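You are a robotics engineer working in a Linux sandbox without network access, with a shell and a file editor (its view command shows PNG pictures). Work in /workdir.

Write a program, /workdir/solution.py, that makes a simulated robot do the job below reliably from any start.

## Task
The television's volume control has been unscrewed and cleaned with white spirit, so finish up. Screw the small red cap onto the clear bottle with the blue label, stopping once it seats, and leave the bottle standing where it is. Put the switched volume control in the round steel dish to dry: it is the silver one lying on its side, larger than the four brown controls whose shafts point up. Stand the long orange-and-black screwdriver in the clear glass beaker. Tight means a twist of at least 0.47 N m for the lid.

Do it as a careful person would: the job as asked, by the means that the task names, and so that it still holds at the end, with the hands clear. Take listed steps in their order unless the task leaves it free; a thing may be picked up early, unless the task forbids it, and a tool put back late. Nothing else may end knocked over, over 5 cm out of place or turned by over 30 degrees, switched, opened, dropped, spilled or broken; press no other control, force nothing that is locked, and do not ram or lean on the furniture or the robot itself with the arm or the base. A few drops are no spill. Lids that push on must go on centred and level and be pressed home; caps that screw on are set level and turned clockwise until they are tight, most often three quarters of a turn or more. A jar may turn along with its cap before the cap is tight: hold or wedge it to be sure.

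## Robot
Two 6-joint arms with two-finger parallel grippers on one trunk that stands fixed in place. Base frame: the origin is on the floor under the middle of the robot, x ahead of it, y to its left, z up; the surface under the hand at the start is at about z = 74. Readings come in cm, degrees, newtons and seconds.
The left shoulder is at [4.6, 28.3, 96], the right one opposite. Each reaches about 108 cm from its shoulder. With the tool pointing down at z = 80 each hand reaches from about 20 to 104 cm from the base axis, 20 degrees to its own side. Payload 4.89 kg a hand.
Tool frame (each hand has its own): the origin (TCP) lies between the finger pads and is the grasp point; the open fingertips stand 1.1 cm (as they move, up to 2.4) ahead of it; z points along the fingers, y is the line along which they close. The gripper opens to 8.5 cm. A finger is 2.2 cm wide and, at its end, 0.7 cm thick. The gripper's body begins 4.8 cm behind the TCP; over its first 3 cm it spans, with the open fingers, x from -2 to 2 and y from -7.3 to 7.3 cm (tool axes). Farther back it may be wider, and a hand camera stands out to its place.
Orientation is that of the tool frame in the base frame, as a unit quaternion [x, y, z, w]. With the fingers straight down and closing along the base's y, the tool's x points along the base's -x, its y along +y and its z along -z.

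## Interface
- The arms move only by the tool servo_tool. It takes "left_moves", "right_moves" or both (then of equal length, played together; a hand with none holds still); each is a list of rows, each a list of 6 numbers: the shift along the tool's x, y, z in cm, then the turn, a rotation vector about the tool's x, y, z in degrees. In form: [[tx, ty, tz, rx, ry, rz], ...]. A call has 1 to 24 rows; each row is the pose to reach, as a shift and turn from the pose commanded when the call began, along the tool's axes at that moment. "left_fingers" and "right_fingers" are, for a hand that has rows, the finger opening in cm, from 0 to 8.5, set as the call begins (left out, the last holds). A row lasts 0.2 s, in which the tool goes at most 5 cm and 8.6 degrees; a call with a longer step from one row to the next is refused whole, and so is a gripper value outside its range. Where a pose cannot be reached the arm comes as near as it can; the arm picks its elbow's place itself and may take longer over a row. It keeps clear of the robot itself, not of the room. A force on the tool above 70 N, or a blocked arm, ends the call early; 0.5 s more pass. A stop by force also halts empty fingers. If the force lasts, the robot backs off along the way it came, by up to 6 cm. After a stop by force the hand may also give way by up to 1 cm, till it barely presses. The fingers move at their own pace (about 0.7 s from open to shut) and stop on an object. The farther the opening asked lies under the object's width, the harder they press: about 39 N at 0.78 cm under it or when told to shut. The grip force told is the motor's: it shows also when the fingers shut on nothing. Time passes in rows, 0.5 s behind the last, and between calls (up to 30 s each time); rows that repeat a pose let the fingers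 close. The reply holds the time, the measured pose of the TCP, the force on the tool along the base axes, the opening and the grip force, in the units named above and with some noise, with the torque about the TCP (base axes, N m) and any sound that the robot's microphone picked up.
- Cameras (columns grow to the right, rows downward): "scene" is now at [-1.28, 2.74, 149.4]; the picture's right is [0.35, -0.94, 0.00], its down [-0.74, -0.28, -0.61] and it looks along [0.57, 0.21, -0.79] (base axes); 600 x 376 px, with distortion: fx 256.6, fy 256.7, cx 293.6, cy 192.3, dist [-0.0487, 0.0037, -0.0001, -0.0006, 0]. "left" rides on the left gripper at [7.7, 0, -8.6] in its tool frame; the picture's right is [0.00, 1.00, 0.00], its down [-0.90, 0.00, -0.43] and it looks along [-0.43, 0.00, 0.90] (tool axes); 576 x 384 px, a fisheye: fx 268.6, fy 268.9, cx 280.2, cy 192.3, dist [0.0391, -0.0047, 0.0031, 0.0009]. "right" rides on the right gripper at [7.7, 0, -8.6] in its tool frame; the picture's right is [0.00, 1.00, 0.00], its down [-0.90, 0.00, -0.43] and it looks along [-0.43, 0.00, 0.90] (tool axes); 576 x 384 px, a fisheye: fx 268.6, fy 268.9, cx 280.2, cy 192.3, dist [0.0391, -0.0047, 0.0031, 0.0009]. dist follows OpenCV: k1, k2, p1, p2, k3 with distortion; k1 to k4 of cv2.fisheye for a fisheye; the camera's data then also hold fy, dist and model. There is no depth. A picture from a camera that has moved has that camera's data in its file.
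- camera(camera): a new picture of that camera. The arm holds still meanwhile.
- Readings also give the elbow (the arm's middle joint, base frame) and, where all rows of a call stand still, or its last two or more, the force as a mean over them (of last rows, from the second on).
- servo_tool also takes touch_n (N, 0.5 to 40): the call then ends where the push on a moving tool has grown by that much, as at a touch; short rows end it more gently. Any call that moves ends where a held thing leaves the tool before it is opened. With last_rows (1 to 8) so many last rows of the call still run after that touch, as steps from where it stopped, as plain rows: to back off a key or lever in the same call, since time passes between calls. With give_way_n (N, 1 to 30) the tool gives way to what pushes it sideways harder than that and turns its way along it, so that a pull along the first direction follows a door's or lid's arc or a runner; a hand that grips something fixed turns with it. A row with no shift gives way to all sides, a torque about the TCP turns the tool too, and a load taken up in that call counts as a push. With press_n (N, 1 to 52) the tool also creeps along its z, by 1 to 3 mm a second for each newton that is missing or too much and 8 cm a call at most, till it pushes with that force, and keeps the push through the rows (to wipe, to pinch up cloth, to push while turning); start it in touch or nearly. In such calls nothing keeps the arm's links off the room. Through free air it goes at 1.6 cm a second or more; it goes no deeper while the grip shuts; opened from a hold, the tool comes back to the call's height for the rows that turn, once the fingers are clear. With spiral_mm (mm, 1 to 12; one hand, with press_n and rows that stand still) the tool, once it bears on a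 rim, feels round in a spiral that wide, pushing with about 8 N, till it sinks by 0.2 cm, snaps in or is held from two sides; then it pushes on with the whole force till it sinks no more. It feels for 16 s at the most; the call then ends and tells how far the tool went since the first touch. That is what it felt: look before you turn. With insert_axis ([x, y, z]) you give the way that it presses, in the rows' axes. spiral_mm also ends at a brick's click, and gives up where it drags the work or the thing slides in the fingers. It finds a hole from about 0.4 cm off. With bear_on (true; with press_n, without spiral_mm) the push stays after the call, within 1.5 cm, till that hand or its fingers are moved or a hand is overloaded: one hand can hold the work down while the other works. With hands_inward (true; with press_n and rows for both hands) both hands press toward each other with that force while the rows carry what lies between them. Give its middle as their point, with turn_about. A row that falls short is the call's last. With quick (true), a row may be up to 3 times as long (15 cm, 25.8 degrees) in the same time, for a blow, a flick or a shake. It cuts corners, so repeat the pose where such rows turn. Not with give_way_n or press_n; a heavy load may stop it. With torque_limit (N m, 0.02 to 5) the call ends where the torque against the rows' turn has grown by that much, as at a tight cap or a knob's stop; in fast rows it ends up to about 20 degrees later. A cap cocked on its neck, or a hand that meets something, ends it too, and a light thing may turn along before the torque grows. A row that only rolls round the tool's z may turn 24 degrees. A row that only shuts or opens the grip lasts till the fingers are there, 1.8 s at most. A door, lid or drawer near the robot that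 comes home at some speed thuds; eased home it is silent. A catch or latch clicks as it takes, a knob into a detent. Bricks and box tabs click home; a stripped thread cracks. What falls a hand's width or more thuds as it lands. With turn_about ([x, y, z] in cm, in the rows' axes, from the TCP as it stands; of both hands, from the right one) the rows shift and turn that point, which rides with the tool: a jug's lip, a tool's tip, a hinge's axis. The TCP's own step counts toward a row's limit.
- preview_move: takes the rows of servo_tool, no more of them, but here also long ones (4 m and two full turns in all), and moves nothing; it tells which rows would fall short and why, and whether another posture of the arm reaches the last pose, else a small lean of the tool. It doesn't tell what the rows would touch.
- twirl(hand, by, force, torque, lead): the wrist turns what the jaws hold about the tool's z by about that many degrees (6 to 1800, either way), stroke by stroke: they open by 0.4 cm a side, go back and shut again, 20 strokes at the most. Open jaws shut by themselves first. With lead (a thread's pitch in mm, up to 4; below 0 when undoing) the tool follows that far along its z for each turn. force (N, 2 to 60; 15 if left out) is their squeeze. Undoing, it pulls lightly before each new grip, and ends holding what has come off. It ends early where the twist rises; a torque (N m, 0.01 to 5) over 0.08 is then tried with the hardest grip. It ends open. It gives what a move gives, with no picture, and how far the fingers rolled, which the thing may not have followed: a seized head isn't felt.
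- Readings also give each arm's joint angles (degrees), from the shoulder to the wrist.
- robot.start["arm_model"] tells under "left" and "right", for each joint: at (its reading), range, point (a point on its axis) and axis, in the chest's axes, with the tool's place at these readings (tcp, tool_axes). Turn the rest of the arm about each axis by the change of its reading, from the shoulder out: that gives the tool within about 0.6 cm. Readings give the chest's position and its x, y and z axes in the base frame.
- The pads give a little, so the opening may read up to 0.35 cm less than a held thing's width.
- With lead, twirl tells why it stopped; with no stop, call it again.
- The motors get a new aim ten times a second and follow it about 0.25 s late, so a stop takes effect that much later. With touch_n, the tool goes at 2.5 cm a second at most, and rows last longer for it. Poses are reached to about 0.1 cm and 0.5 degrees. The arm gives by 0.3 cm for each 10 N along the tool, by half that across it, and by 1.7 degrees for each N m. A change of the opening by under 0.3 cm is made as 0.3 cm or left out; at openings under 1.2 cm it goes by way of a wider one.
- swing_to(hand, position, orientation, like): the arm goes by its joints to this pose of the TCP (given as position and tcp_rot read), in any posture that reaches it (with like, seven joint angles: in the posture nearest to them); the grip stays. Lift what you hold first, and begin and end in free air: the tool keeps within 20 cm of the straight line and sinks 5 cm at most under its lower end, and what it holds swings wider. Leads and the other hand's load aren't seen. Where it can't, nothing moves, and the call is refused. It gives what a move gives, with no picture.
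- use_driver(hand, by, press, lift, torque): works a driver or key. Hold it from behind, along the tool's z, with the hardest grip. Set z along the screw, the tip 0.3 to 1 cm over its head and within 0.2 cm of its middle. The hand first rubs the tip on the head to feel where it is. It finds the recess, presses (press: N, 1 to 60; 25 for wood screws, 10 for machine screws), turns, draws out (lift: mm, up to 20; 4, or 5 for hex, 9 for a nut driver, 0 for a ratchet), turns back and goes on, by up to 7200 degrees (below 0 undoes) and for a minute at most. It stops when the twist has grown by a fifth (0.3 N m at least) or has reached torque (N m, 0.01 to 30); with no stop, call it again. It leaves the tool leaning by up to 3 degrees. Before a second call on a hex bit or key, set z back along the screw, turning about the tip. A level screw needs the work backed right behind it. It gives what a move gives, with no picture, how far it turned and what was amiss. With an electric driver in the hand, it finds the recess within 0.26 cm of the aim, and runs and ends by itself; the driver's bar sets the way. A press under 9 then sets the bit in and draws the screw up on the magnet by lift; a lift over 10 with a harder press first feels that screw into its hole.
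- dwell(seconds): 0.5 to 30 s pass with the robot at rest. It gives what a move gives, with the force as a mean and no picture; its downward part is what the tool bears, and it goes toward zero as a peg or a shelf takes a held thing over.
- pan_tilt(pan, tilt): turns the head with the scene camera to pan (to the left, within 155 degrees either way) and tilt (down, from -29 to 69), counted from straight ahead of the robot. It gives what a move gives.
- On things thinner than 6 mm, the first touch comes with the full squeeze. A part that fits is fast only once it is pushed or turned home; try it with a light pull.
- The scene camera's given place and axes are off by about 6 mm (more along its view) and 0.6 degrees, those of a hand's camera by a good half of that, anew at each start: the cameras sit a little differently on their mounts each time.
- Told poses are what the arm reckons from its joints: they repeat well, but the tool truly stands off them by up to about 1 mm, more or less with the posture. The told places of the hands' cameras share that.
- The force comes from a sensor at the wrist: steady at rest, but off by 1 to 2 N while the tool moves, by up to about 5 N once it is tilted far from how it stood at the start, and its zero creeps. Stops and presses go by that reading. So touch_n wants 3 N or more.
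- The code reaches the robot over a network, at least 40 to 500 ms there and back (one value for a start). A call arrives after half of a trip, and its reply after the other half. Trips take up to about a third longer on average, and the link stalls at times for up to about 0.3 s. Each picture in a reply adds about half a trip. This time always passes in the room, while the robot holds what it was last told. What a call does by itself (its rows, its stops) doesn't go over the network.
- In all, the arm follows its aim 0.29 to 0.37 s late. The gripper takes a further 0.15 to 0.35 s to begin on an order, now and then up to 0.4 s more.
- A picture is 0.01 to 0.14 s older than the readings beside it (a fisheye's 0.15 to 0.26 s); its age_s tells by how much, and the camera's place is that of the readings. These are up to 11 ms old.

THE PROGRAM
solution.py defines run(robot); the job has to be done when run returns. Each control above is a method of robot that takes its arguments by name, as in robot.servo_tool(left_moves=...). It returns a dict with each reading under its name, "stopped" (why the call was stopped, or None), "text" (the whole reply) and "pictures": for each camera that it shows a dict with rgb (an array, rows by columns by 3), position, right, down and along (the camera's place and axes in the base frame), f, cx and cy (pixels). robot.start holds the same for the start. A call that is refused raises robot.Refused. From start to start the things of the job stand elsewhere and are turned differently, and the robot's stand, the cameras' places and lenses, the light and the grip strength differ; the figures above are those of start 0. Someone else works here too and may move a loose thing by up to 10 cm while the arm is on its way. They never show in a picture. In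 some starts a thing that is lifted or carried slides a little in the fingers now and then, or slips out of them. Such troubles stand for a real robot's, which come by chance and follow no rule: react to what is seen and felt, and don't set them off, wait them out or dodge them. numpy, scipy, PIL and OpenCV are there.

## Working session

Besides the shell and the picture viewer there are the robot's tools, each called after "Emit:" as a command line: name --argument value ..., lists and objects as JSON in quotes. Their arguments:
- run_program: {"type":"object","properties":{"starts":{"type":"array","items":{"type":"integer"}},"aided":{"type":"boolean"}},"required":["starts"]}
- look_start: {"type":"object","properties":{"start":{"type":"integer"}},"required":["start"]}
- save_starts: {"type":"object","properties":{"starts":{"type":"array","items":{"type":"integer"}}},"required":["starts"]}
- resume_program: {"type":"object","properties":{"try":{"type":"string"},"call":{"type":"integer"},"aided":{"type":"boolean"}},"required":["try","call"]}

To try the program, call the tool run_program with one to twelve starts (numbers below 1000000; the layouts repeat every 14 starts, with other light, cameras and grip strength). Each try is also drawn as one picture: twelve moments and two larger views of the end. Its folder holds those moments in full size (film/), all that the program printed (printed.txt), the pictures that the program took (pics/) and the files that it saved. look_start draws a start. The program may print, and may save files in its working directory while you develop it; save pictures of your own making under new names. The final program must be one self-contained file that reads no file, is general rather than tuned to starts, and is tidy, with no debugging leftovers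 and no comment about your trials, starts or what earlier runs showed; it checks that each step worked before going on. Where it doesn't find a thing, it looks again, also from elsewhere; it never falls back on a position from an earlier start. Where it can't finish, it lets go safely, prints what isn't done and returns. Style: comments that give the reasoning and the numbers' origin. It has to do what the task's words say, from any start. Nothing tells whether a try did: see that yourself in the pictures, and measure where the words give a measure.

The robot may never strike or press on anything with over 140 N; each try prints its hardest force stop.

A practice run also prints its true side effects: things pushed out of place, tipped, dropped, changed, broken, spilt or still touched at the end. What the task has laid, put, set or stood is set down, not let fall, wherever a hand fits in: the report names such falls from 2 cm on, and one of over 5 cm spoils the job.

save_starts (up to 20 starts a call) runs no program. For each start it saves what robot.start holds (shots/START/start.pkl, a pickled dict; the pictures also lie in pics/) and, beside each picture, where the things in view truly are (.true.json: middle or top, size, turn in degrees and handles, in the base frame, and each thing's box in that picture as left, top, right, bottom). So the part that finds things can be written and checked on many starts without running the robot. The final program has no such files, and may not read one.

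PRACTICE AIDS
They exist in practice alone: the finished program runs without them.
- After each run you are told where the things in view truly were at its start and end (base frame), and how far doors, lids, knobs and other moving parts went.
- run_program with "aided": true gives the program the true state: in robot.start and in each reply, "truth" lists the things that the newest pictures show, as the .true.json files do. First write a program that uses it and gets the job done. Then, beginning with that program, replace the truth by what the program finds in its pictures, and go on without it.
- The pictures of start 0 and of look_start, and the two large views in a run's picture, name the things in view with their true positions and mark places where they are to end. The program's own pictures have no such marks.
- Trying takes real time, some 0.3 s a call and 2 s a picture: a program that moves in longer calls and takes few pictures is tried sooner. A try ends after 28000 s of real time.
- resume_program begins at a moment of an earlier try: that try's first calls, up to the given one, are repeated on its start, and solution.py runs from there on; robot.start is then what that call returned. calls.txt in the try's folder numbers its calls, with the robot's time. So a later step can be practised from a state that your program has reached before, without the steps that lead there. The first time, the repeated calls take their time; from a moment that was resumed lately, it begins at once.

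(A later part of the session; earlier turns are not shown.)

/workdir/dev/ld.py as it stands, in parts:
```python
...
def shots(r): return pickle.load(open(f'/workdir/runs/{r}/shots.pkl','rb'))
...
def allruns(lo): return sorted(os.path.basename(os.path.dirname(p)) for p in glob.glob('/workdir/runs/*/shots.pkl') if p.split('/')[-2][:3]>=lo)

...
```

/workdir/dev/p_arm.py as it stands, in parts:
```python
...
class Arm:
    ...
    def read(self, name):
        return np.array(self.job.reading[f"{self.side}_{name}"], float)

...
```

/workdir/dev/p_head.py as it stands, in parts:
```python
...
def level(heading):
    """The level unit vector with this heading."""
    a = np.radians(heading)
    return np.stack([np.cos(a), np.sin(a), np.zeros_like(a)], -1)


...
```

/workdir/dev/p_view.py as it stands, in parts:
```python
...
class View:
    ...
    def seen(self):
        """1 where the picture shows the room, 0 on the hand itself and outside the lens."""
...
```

View /workdir/pics/z.png

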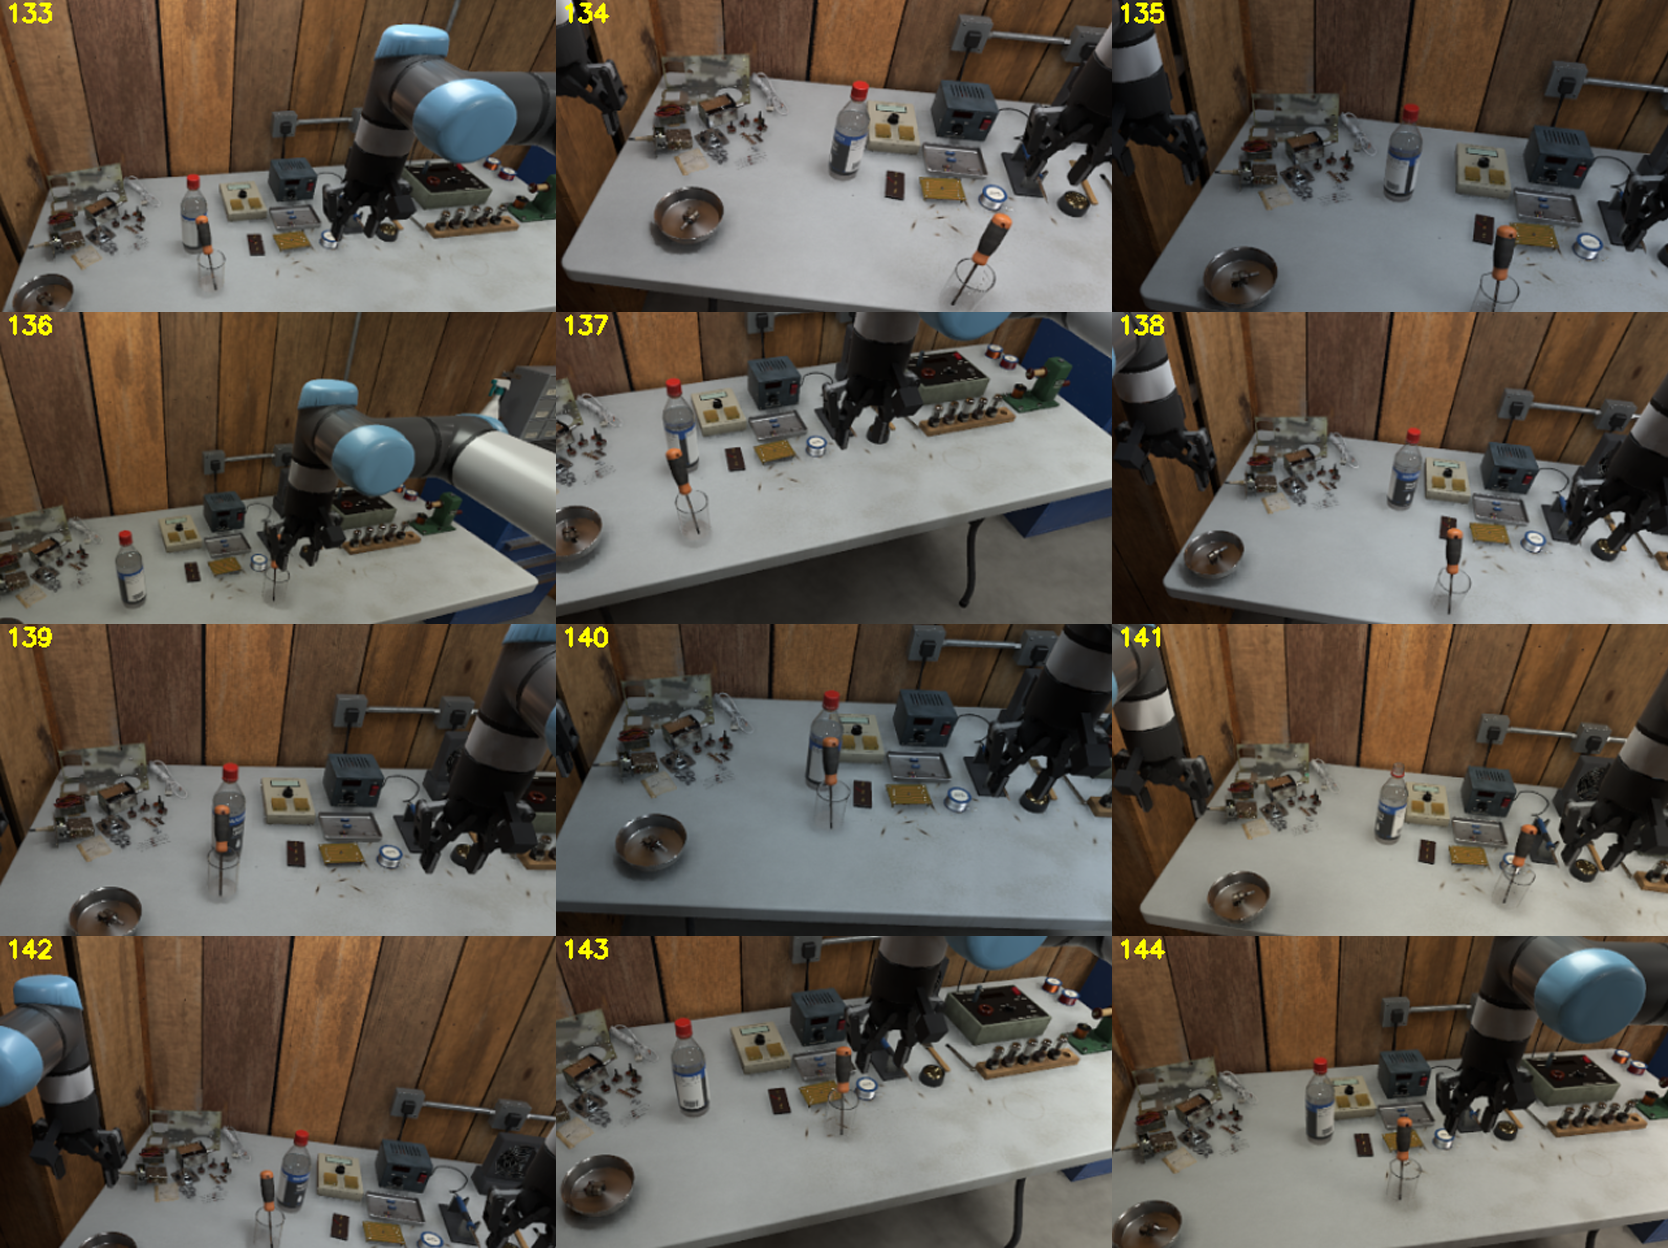

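View /workdir/runs/041_start141/film.png

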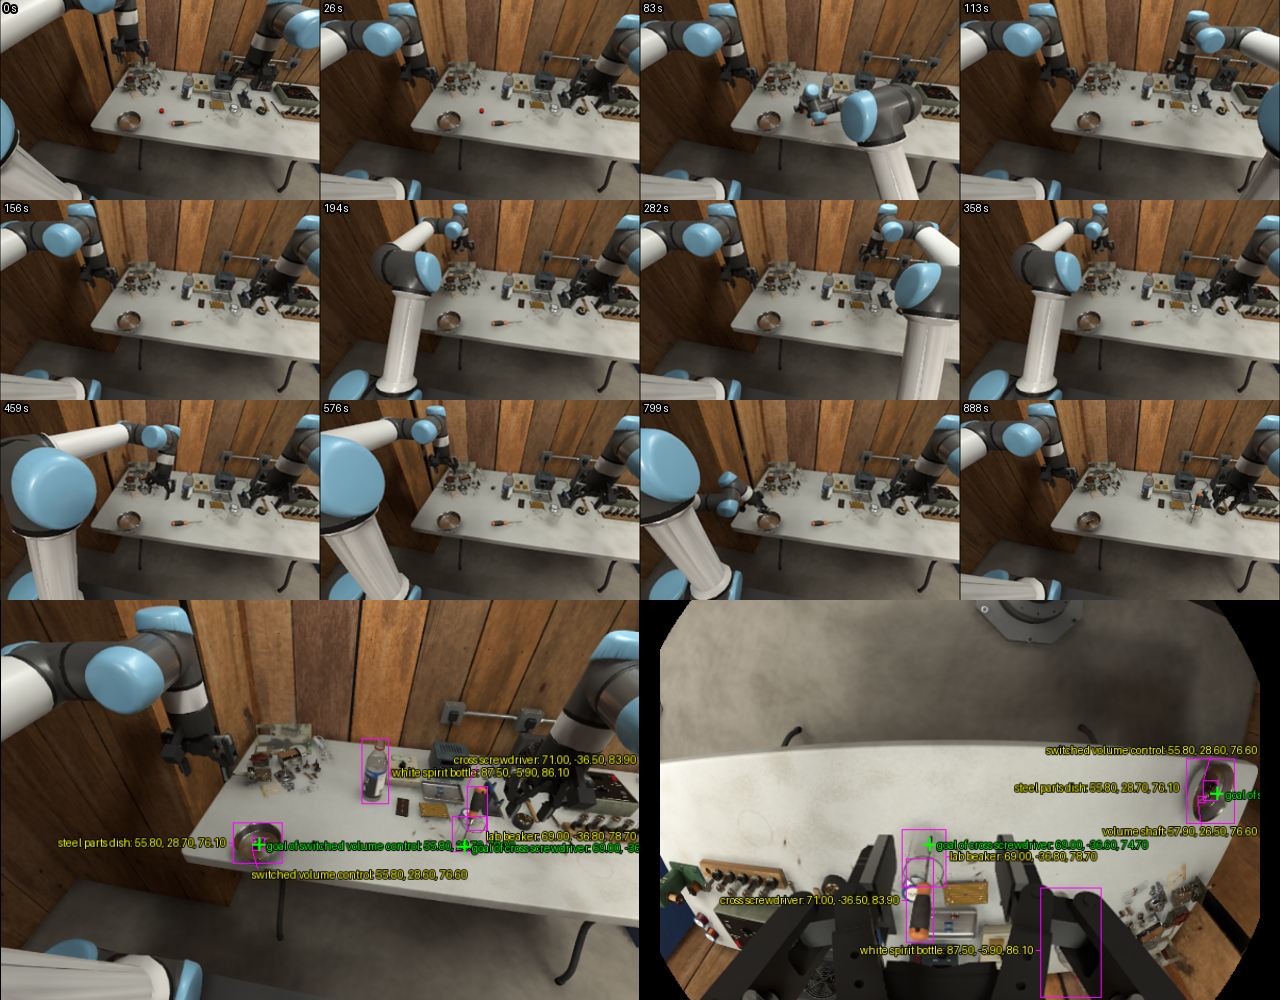

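```bash
cd /workdir/dev; cat > t78.py <<'E'
from ld import *
import re
rows=[];seen=set()
for r in allruns('014'):
    f=f'/workdir/runs/{r}/log.txt'
    if not os.path.exists(f): continue
    L=open(f).read().split('\n'); S=None
    for i,l in enumerate(L):
        m=re.search(r'TROUBLE the (\w+) slipped',l)
        if not m: continue
        n=m.group(1); k=[j for j in range(max(0,i-8),i) if 'left the tool' in L[j] and '[' in L[j] and 'TROUBLE' not in L[j]]
        if not k: continue
        p=np.array(re.search(r'\[([^\]]*)\]',L[k[0]]).group(1).split(),float)
        g=[np.array(re.search(r'\[([^\]]*)\]',x).group(1).split(),float) for x in L[:k[0]] if re.search(r'\] F .* gap \S+ [2-4]\d\.',x) and 'left the tool' not in x]
        pics=[int(x.group(1)) for x in (re.search(r'pic(\d+)',y) for y in L[i:]) if x]
        if len(pics)<8 or not g: continue
        S=S or shots(r); T=S[pics[7]][4].get(n)
        if T is None or tuple(p) in seen: continue
        seen.add(tuple(p))
        c=np.array(T['handles'][0] if n=='screwdriver' else T['centre']); d=c-p[:3]
        rows.append((n,round(p[2]-77,1),r[:3]+'/'+r.split('start')[1],np.round(g[-1][[0,1,3]]),np.round(p[[0,1,3,4]]),np.round([d@level(p[3]),d@level(p[3]+90)],1),np.round(d[:2],1),T.get('tilt')))
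for x in sorted(rows,key=lambda x:x[:2]):
    if x[0]!='screwdriver': print(x[0],'h',x[1],x[2],'grip',x[3],'at',x[4],'ahead/left',x[5],'xy',x[6],'tilt',x[7])
E
python t78.py
```

```text
cap h 2.1 034/85 grip [82. 11.  0.] at [ 66.   9. -18.   0.] ahead/left [-0.1  0.1] xy [-0.1  0.2] tilt 180
cap h 7.3 035/107 grip [70.  5. 27.] at [70.  5. 26. 30.] ahead/left [ 0.  -0.8] xy [ 0.4 -0.7] tilt 0
cap h 10.2 014/46 grip [70. -0. 23.] at [70. -0. 23. 25.] ahead/left [7.8 3.1] xy [6.  5.9] tilt 180
cap h 10.3 035/96 grip [70.  5. 57.] at [70.  5. 57. 25.] ahead/left [-0.8  0.7] xy [-1.1 -0.3] tilt 0
cap h 19.6 026/59 grip [65. -0. 25.] at [65. -0. 25. 25.] ahead/left [-11.6   1. ] xy [-10.9  -4. ] tilt 180
cap h 20.8 022/51 grip [70.  5. 27.] at [70.  5. 27. 30.] ahead/left [ 1.2 -1.8] xy [ 1.8 -1.1] tilt 0
cap h 25.3 022/51 grip [71.  3. 25.] at [73.  3. 28. 30.] ahead/left [-16.3   3.4] xy [-16.   -4.7] tilt 0
cap h 26.6 034/85 grip [66.  9. 31.] at [74.  5. 35. 25.] ahead/left [-5.5  8.6] xy [-9.4  3.9] tilt 180
cap h 26.8 034/85 grip [70. 10. 30.] at [74.  6. 35. 25.] ahead/left [ 9.4 -0.3] xy [7.9 5.1] tilt 180
control h 1.7 040/66 grip [  97.    1. -108.] at [  97.    1. -108.  -50.] ahead/left [-1.   0.1] xy [0.4 0.9] tilt 0
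control h 3.4 034/101 grip [59. 17. 17.] at [59. 17. 17.  0.] ahead/left [-0.7 -0.6] xy [-0.5 -0.8] tilt 0
control h 5.7 040/66 grip [96.  1. 73.] at [96.  1. 74. 40.] ahead/left [ 0.7 -0.9] xy [1.  0.5] tilt 0
control h 6.0 039/122 grip [94.  3. 78.] at [94.  3. 78. 40.] ahead/left [ 1.5 -1.3] xy [1.5 1.2] tilt 0
control h 6.2 027/11 grip [86.  4. 31.] at [81.  4. 31. 30.] ahead/left [-12.4   4.7] xy [-13.   -2.4] tilt 0
control h 6.4 040/66 grip [  95.    3. -100.] at [  95.    3. -100.  -50.] ahead/left [0.5 1.5] xy [ 1.4 -0.8] tilt 0
control h 6.7 034/94 grip [  95.    3. -100.] at [  95.    3. -101.  -50.] ahead/left [-0.9  0.1] xy [0.2 0.9] tilt 0
control h 7.0 040/52 grip [95.  3. 79.] at [95.  3. 79. 40.] ahead/left [-7.   2.6] xy [-3.9 -6.4] tilt 164
control h 7.1 032/79 grip [80. 18. -1.] at [80. 18. -1. -0.] ahead/left [-1.1  7.1] xy [-0.9  7.1] tilt 164
control h 7.2 014/48 grip [ 92.   1. -12.] at [ 92.   1. -12.  10.] ahead/left [-5.8 -1.4] xy [-6.  -0.2] tilt 164
control h 8.2 034/101 grip [58. 16. 18.] at [59. 16. 18. -0.] ahead/left [-0.4 -1.2] xy [-0.  -1.2] tilt 0
control h 8.8 025/48 grip [ 66.   9. -10.] at [ 66.   9. -10.   0.] ahead/left [-2.1  4.6] xy [-1.2  4.9] tilt 164
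control h 9.0 035/108 grip [  93.    5. -104.] at [  93.    5. -104.  -50.] ahead/left [-2.6  0.7] xy [1.3 2.4] tilt 0
control h 10.5 014/44 grip [102.   9.  -9.] at [89. 17. -9. 30.] ahead/left [-9.3 -5.3] xy [-10.   -3.7] tilt 164
control h 10.8 034/95 grip [ 86.   5. -15.] at [ 78.  13. -15.   0.] ahead/left [-3.9 11.4] xy [-0.8 12. ] tilt 164
control h 10.9 026/61 grip [ 85.   0. -84.] at [ 71.  15. -84.  40.] ahead/left [4.9 3. ] xy [ 3.5 -4.6] tilt 0
control h 11.2 035/96 grip [ 84.   4. -26.] at [ 63.  32. -26.   0.] ahead/left [7.3 4.6] xy [8.6 1. ] tilt 164
control h 11.4 034/101 grip [88. -3. 85.] at [ 60.  17.  86. -40.] ahead/left [-0.3  1.3] xy [-1.3 -0.2] tilt 0
control h 15.3 036/95 grip [77. 25. 46.] at [78. 21. 15.  0.] ahead/left [13.9  7.8] xy [11.5 11.1] tilt 90
control h 20.3 035/108 grip [95.  3. 79.] at [90.  9. 79. 40.] ahead/left [-2.2 -3.7] xy [ 3.2 -2.8] tilt 0
control h 28.5 034/94 grip [  95.    3. -100.] at [  70.   32. -100.  -50.] ahead/left [-1.8 -0.8] xy [-0.5  1.9] tilt 0
```

```bash
cd /workdir && cmp solution.py solution_041.py && echo "same as tested build" && python -m py_compile solution.py && wc -l solution.py && grep -c LOG solution.py; grep -nE "open\(|pickle|truth|np\.load|imread|imwrite|\.save\(" solution.py; awk 'length>120' solution.py | wc -l; grep -niE "start [0-9]|trial|earlier run|practice|debug" solution.py; ls -d /workdir/*/ | tail -20
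```

```text
same as tested build
1807 solution.py
0
0
/workdir/__pycache__/
/workdir/dev/
/workdir/dev_bak_1000/
/workdir/dev_bak_1300/
/workdir/dev_bak_1330/
/workdir/dev_bak_1630/
/workdir/pics/
/workdir/runs/
/workdir/shots/
/workdir/start0/
```

```bash
cd /workdir; sed -n 1,60p solution.py
```

```text
"""Caps the white spirit bottle, lays the volume control in the dish and stands the screwdriver in the beaker.

Both hand cameras survey the bench. The things are found by colour and outline, and what is left over is
clutter to keep clear of. Each thing is looked at again just before it is gripped or something is set
down on it, since it may have been moved. Each step is checked by touch or by a picture; after a trouble
the hands put back what they hold, the bench is surveyed anew and the step is begun again.
"""
from collections import namedtuple
from copy import copy
from functools import cached_property
from itertools import product

import cv2
import numpy as np
from scipy import ndimage
from scipy.optimize import least_squares
from scipy.spatial.distance import cdist
from scipy.spatial.transform import Rotation

# Lengths are in cm, angles in degrees, places in the base frame.
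TABLE = 74.0
UP = np.array([0.0, 0.0, 1.0])

# The sizes of the things, as measured in close pictures. The ring is the red seal left on the bottle's neck.
CAP_RADIUS, CAP_HEIGHT = 1.72, 2.2
BOTTLE_RADIUS, BOTTLE_TOP = 3.8, TABLE + 24.3
RING_RADIUS, RING = 1.75, TABLE + 22.2
DISH_RADIUS, DISH_TOP = 7.3, TABLE + 4.2
BEAKER_RADIUS, BEAKER_TOP = 3.45, TABLE + 9.3
# The screwdriver's length from the middle of its handle to its tip, and its slope when it lies on both.
DRIVER_TIP, DRIVER_SLOPE = 15.9, 4.3
# Heights measured by touch: the mouth of the seated cap, and the floors inside dish and beaker.
CAP_SEAT, DISH_FLOOR, BEAKER_FLOOR = TABLE + 22.5, TABLE + 1.4, TABLE + 0.3

# A hand stops this high over its goal to look: that is above the beaker, and shows the whole screwdriver.
HOVER = 10.5
# The fingers open this much wider than a thing, which leaves 1 cm a side for errors.
SLACK = 2.2
# An opening under this holds nothing; the screwdriver's 0.6 cm shaft may read 0.35 cm less than it is.
SHUT = 0.2
# The leaning hand swings round the bottle in strokes of this angle, which keeps it off the other hand.
STROKE = 70
# The twist aimed at (N m): the 0.47 asked for, and a margin for the sensor's noise and shifting zero.
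TIGHT = 0.62
# Poses of the hands from which their cameras together see all of the bench that is within reach.
SURVEY = {"right": [(54, -28, 104, 0, -22), (68, -44, 108, 0, 0), (68, -12, 108, 0, 0), (90, -22, 108, 5, 10)],
          "left": [(56, 16, 104, 0, -22), (63, 29, 108, 0, 0), (80, 4, 108, -10, 0), (94, 20, 106, -10, 15)]}


class Trouble(Exception):
    """A step did not work out; the text says what was seen or felt."""


def unit(v):
    v = np.asarray(v, float)
    return v / np.maximum(np.linalg.norm(v, axis=-1, keepdims=True), 1e-9)


def level(heading):
    """The level unit vector with this heading."""
```

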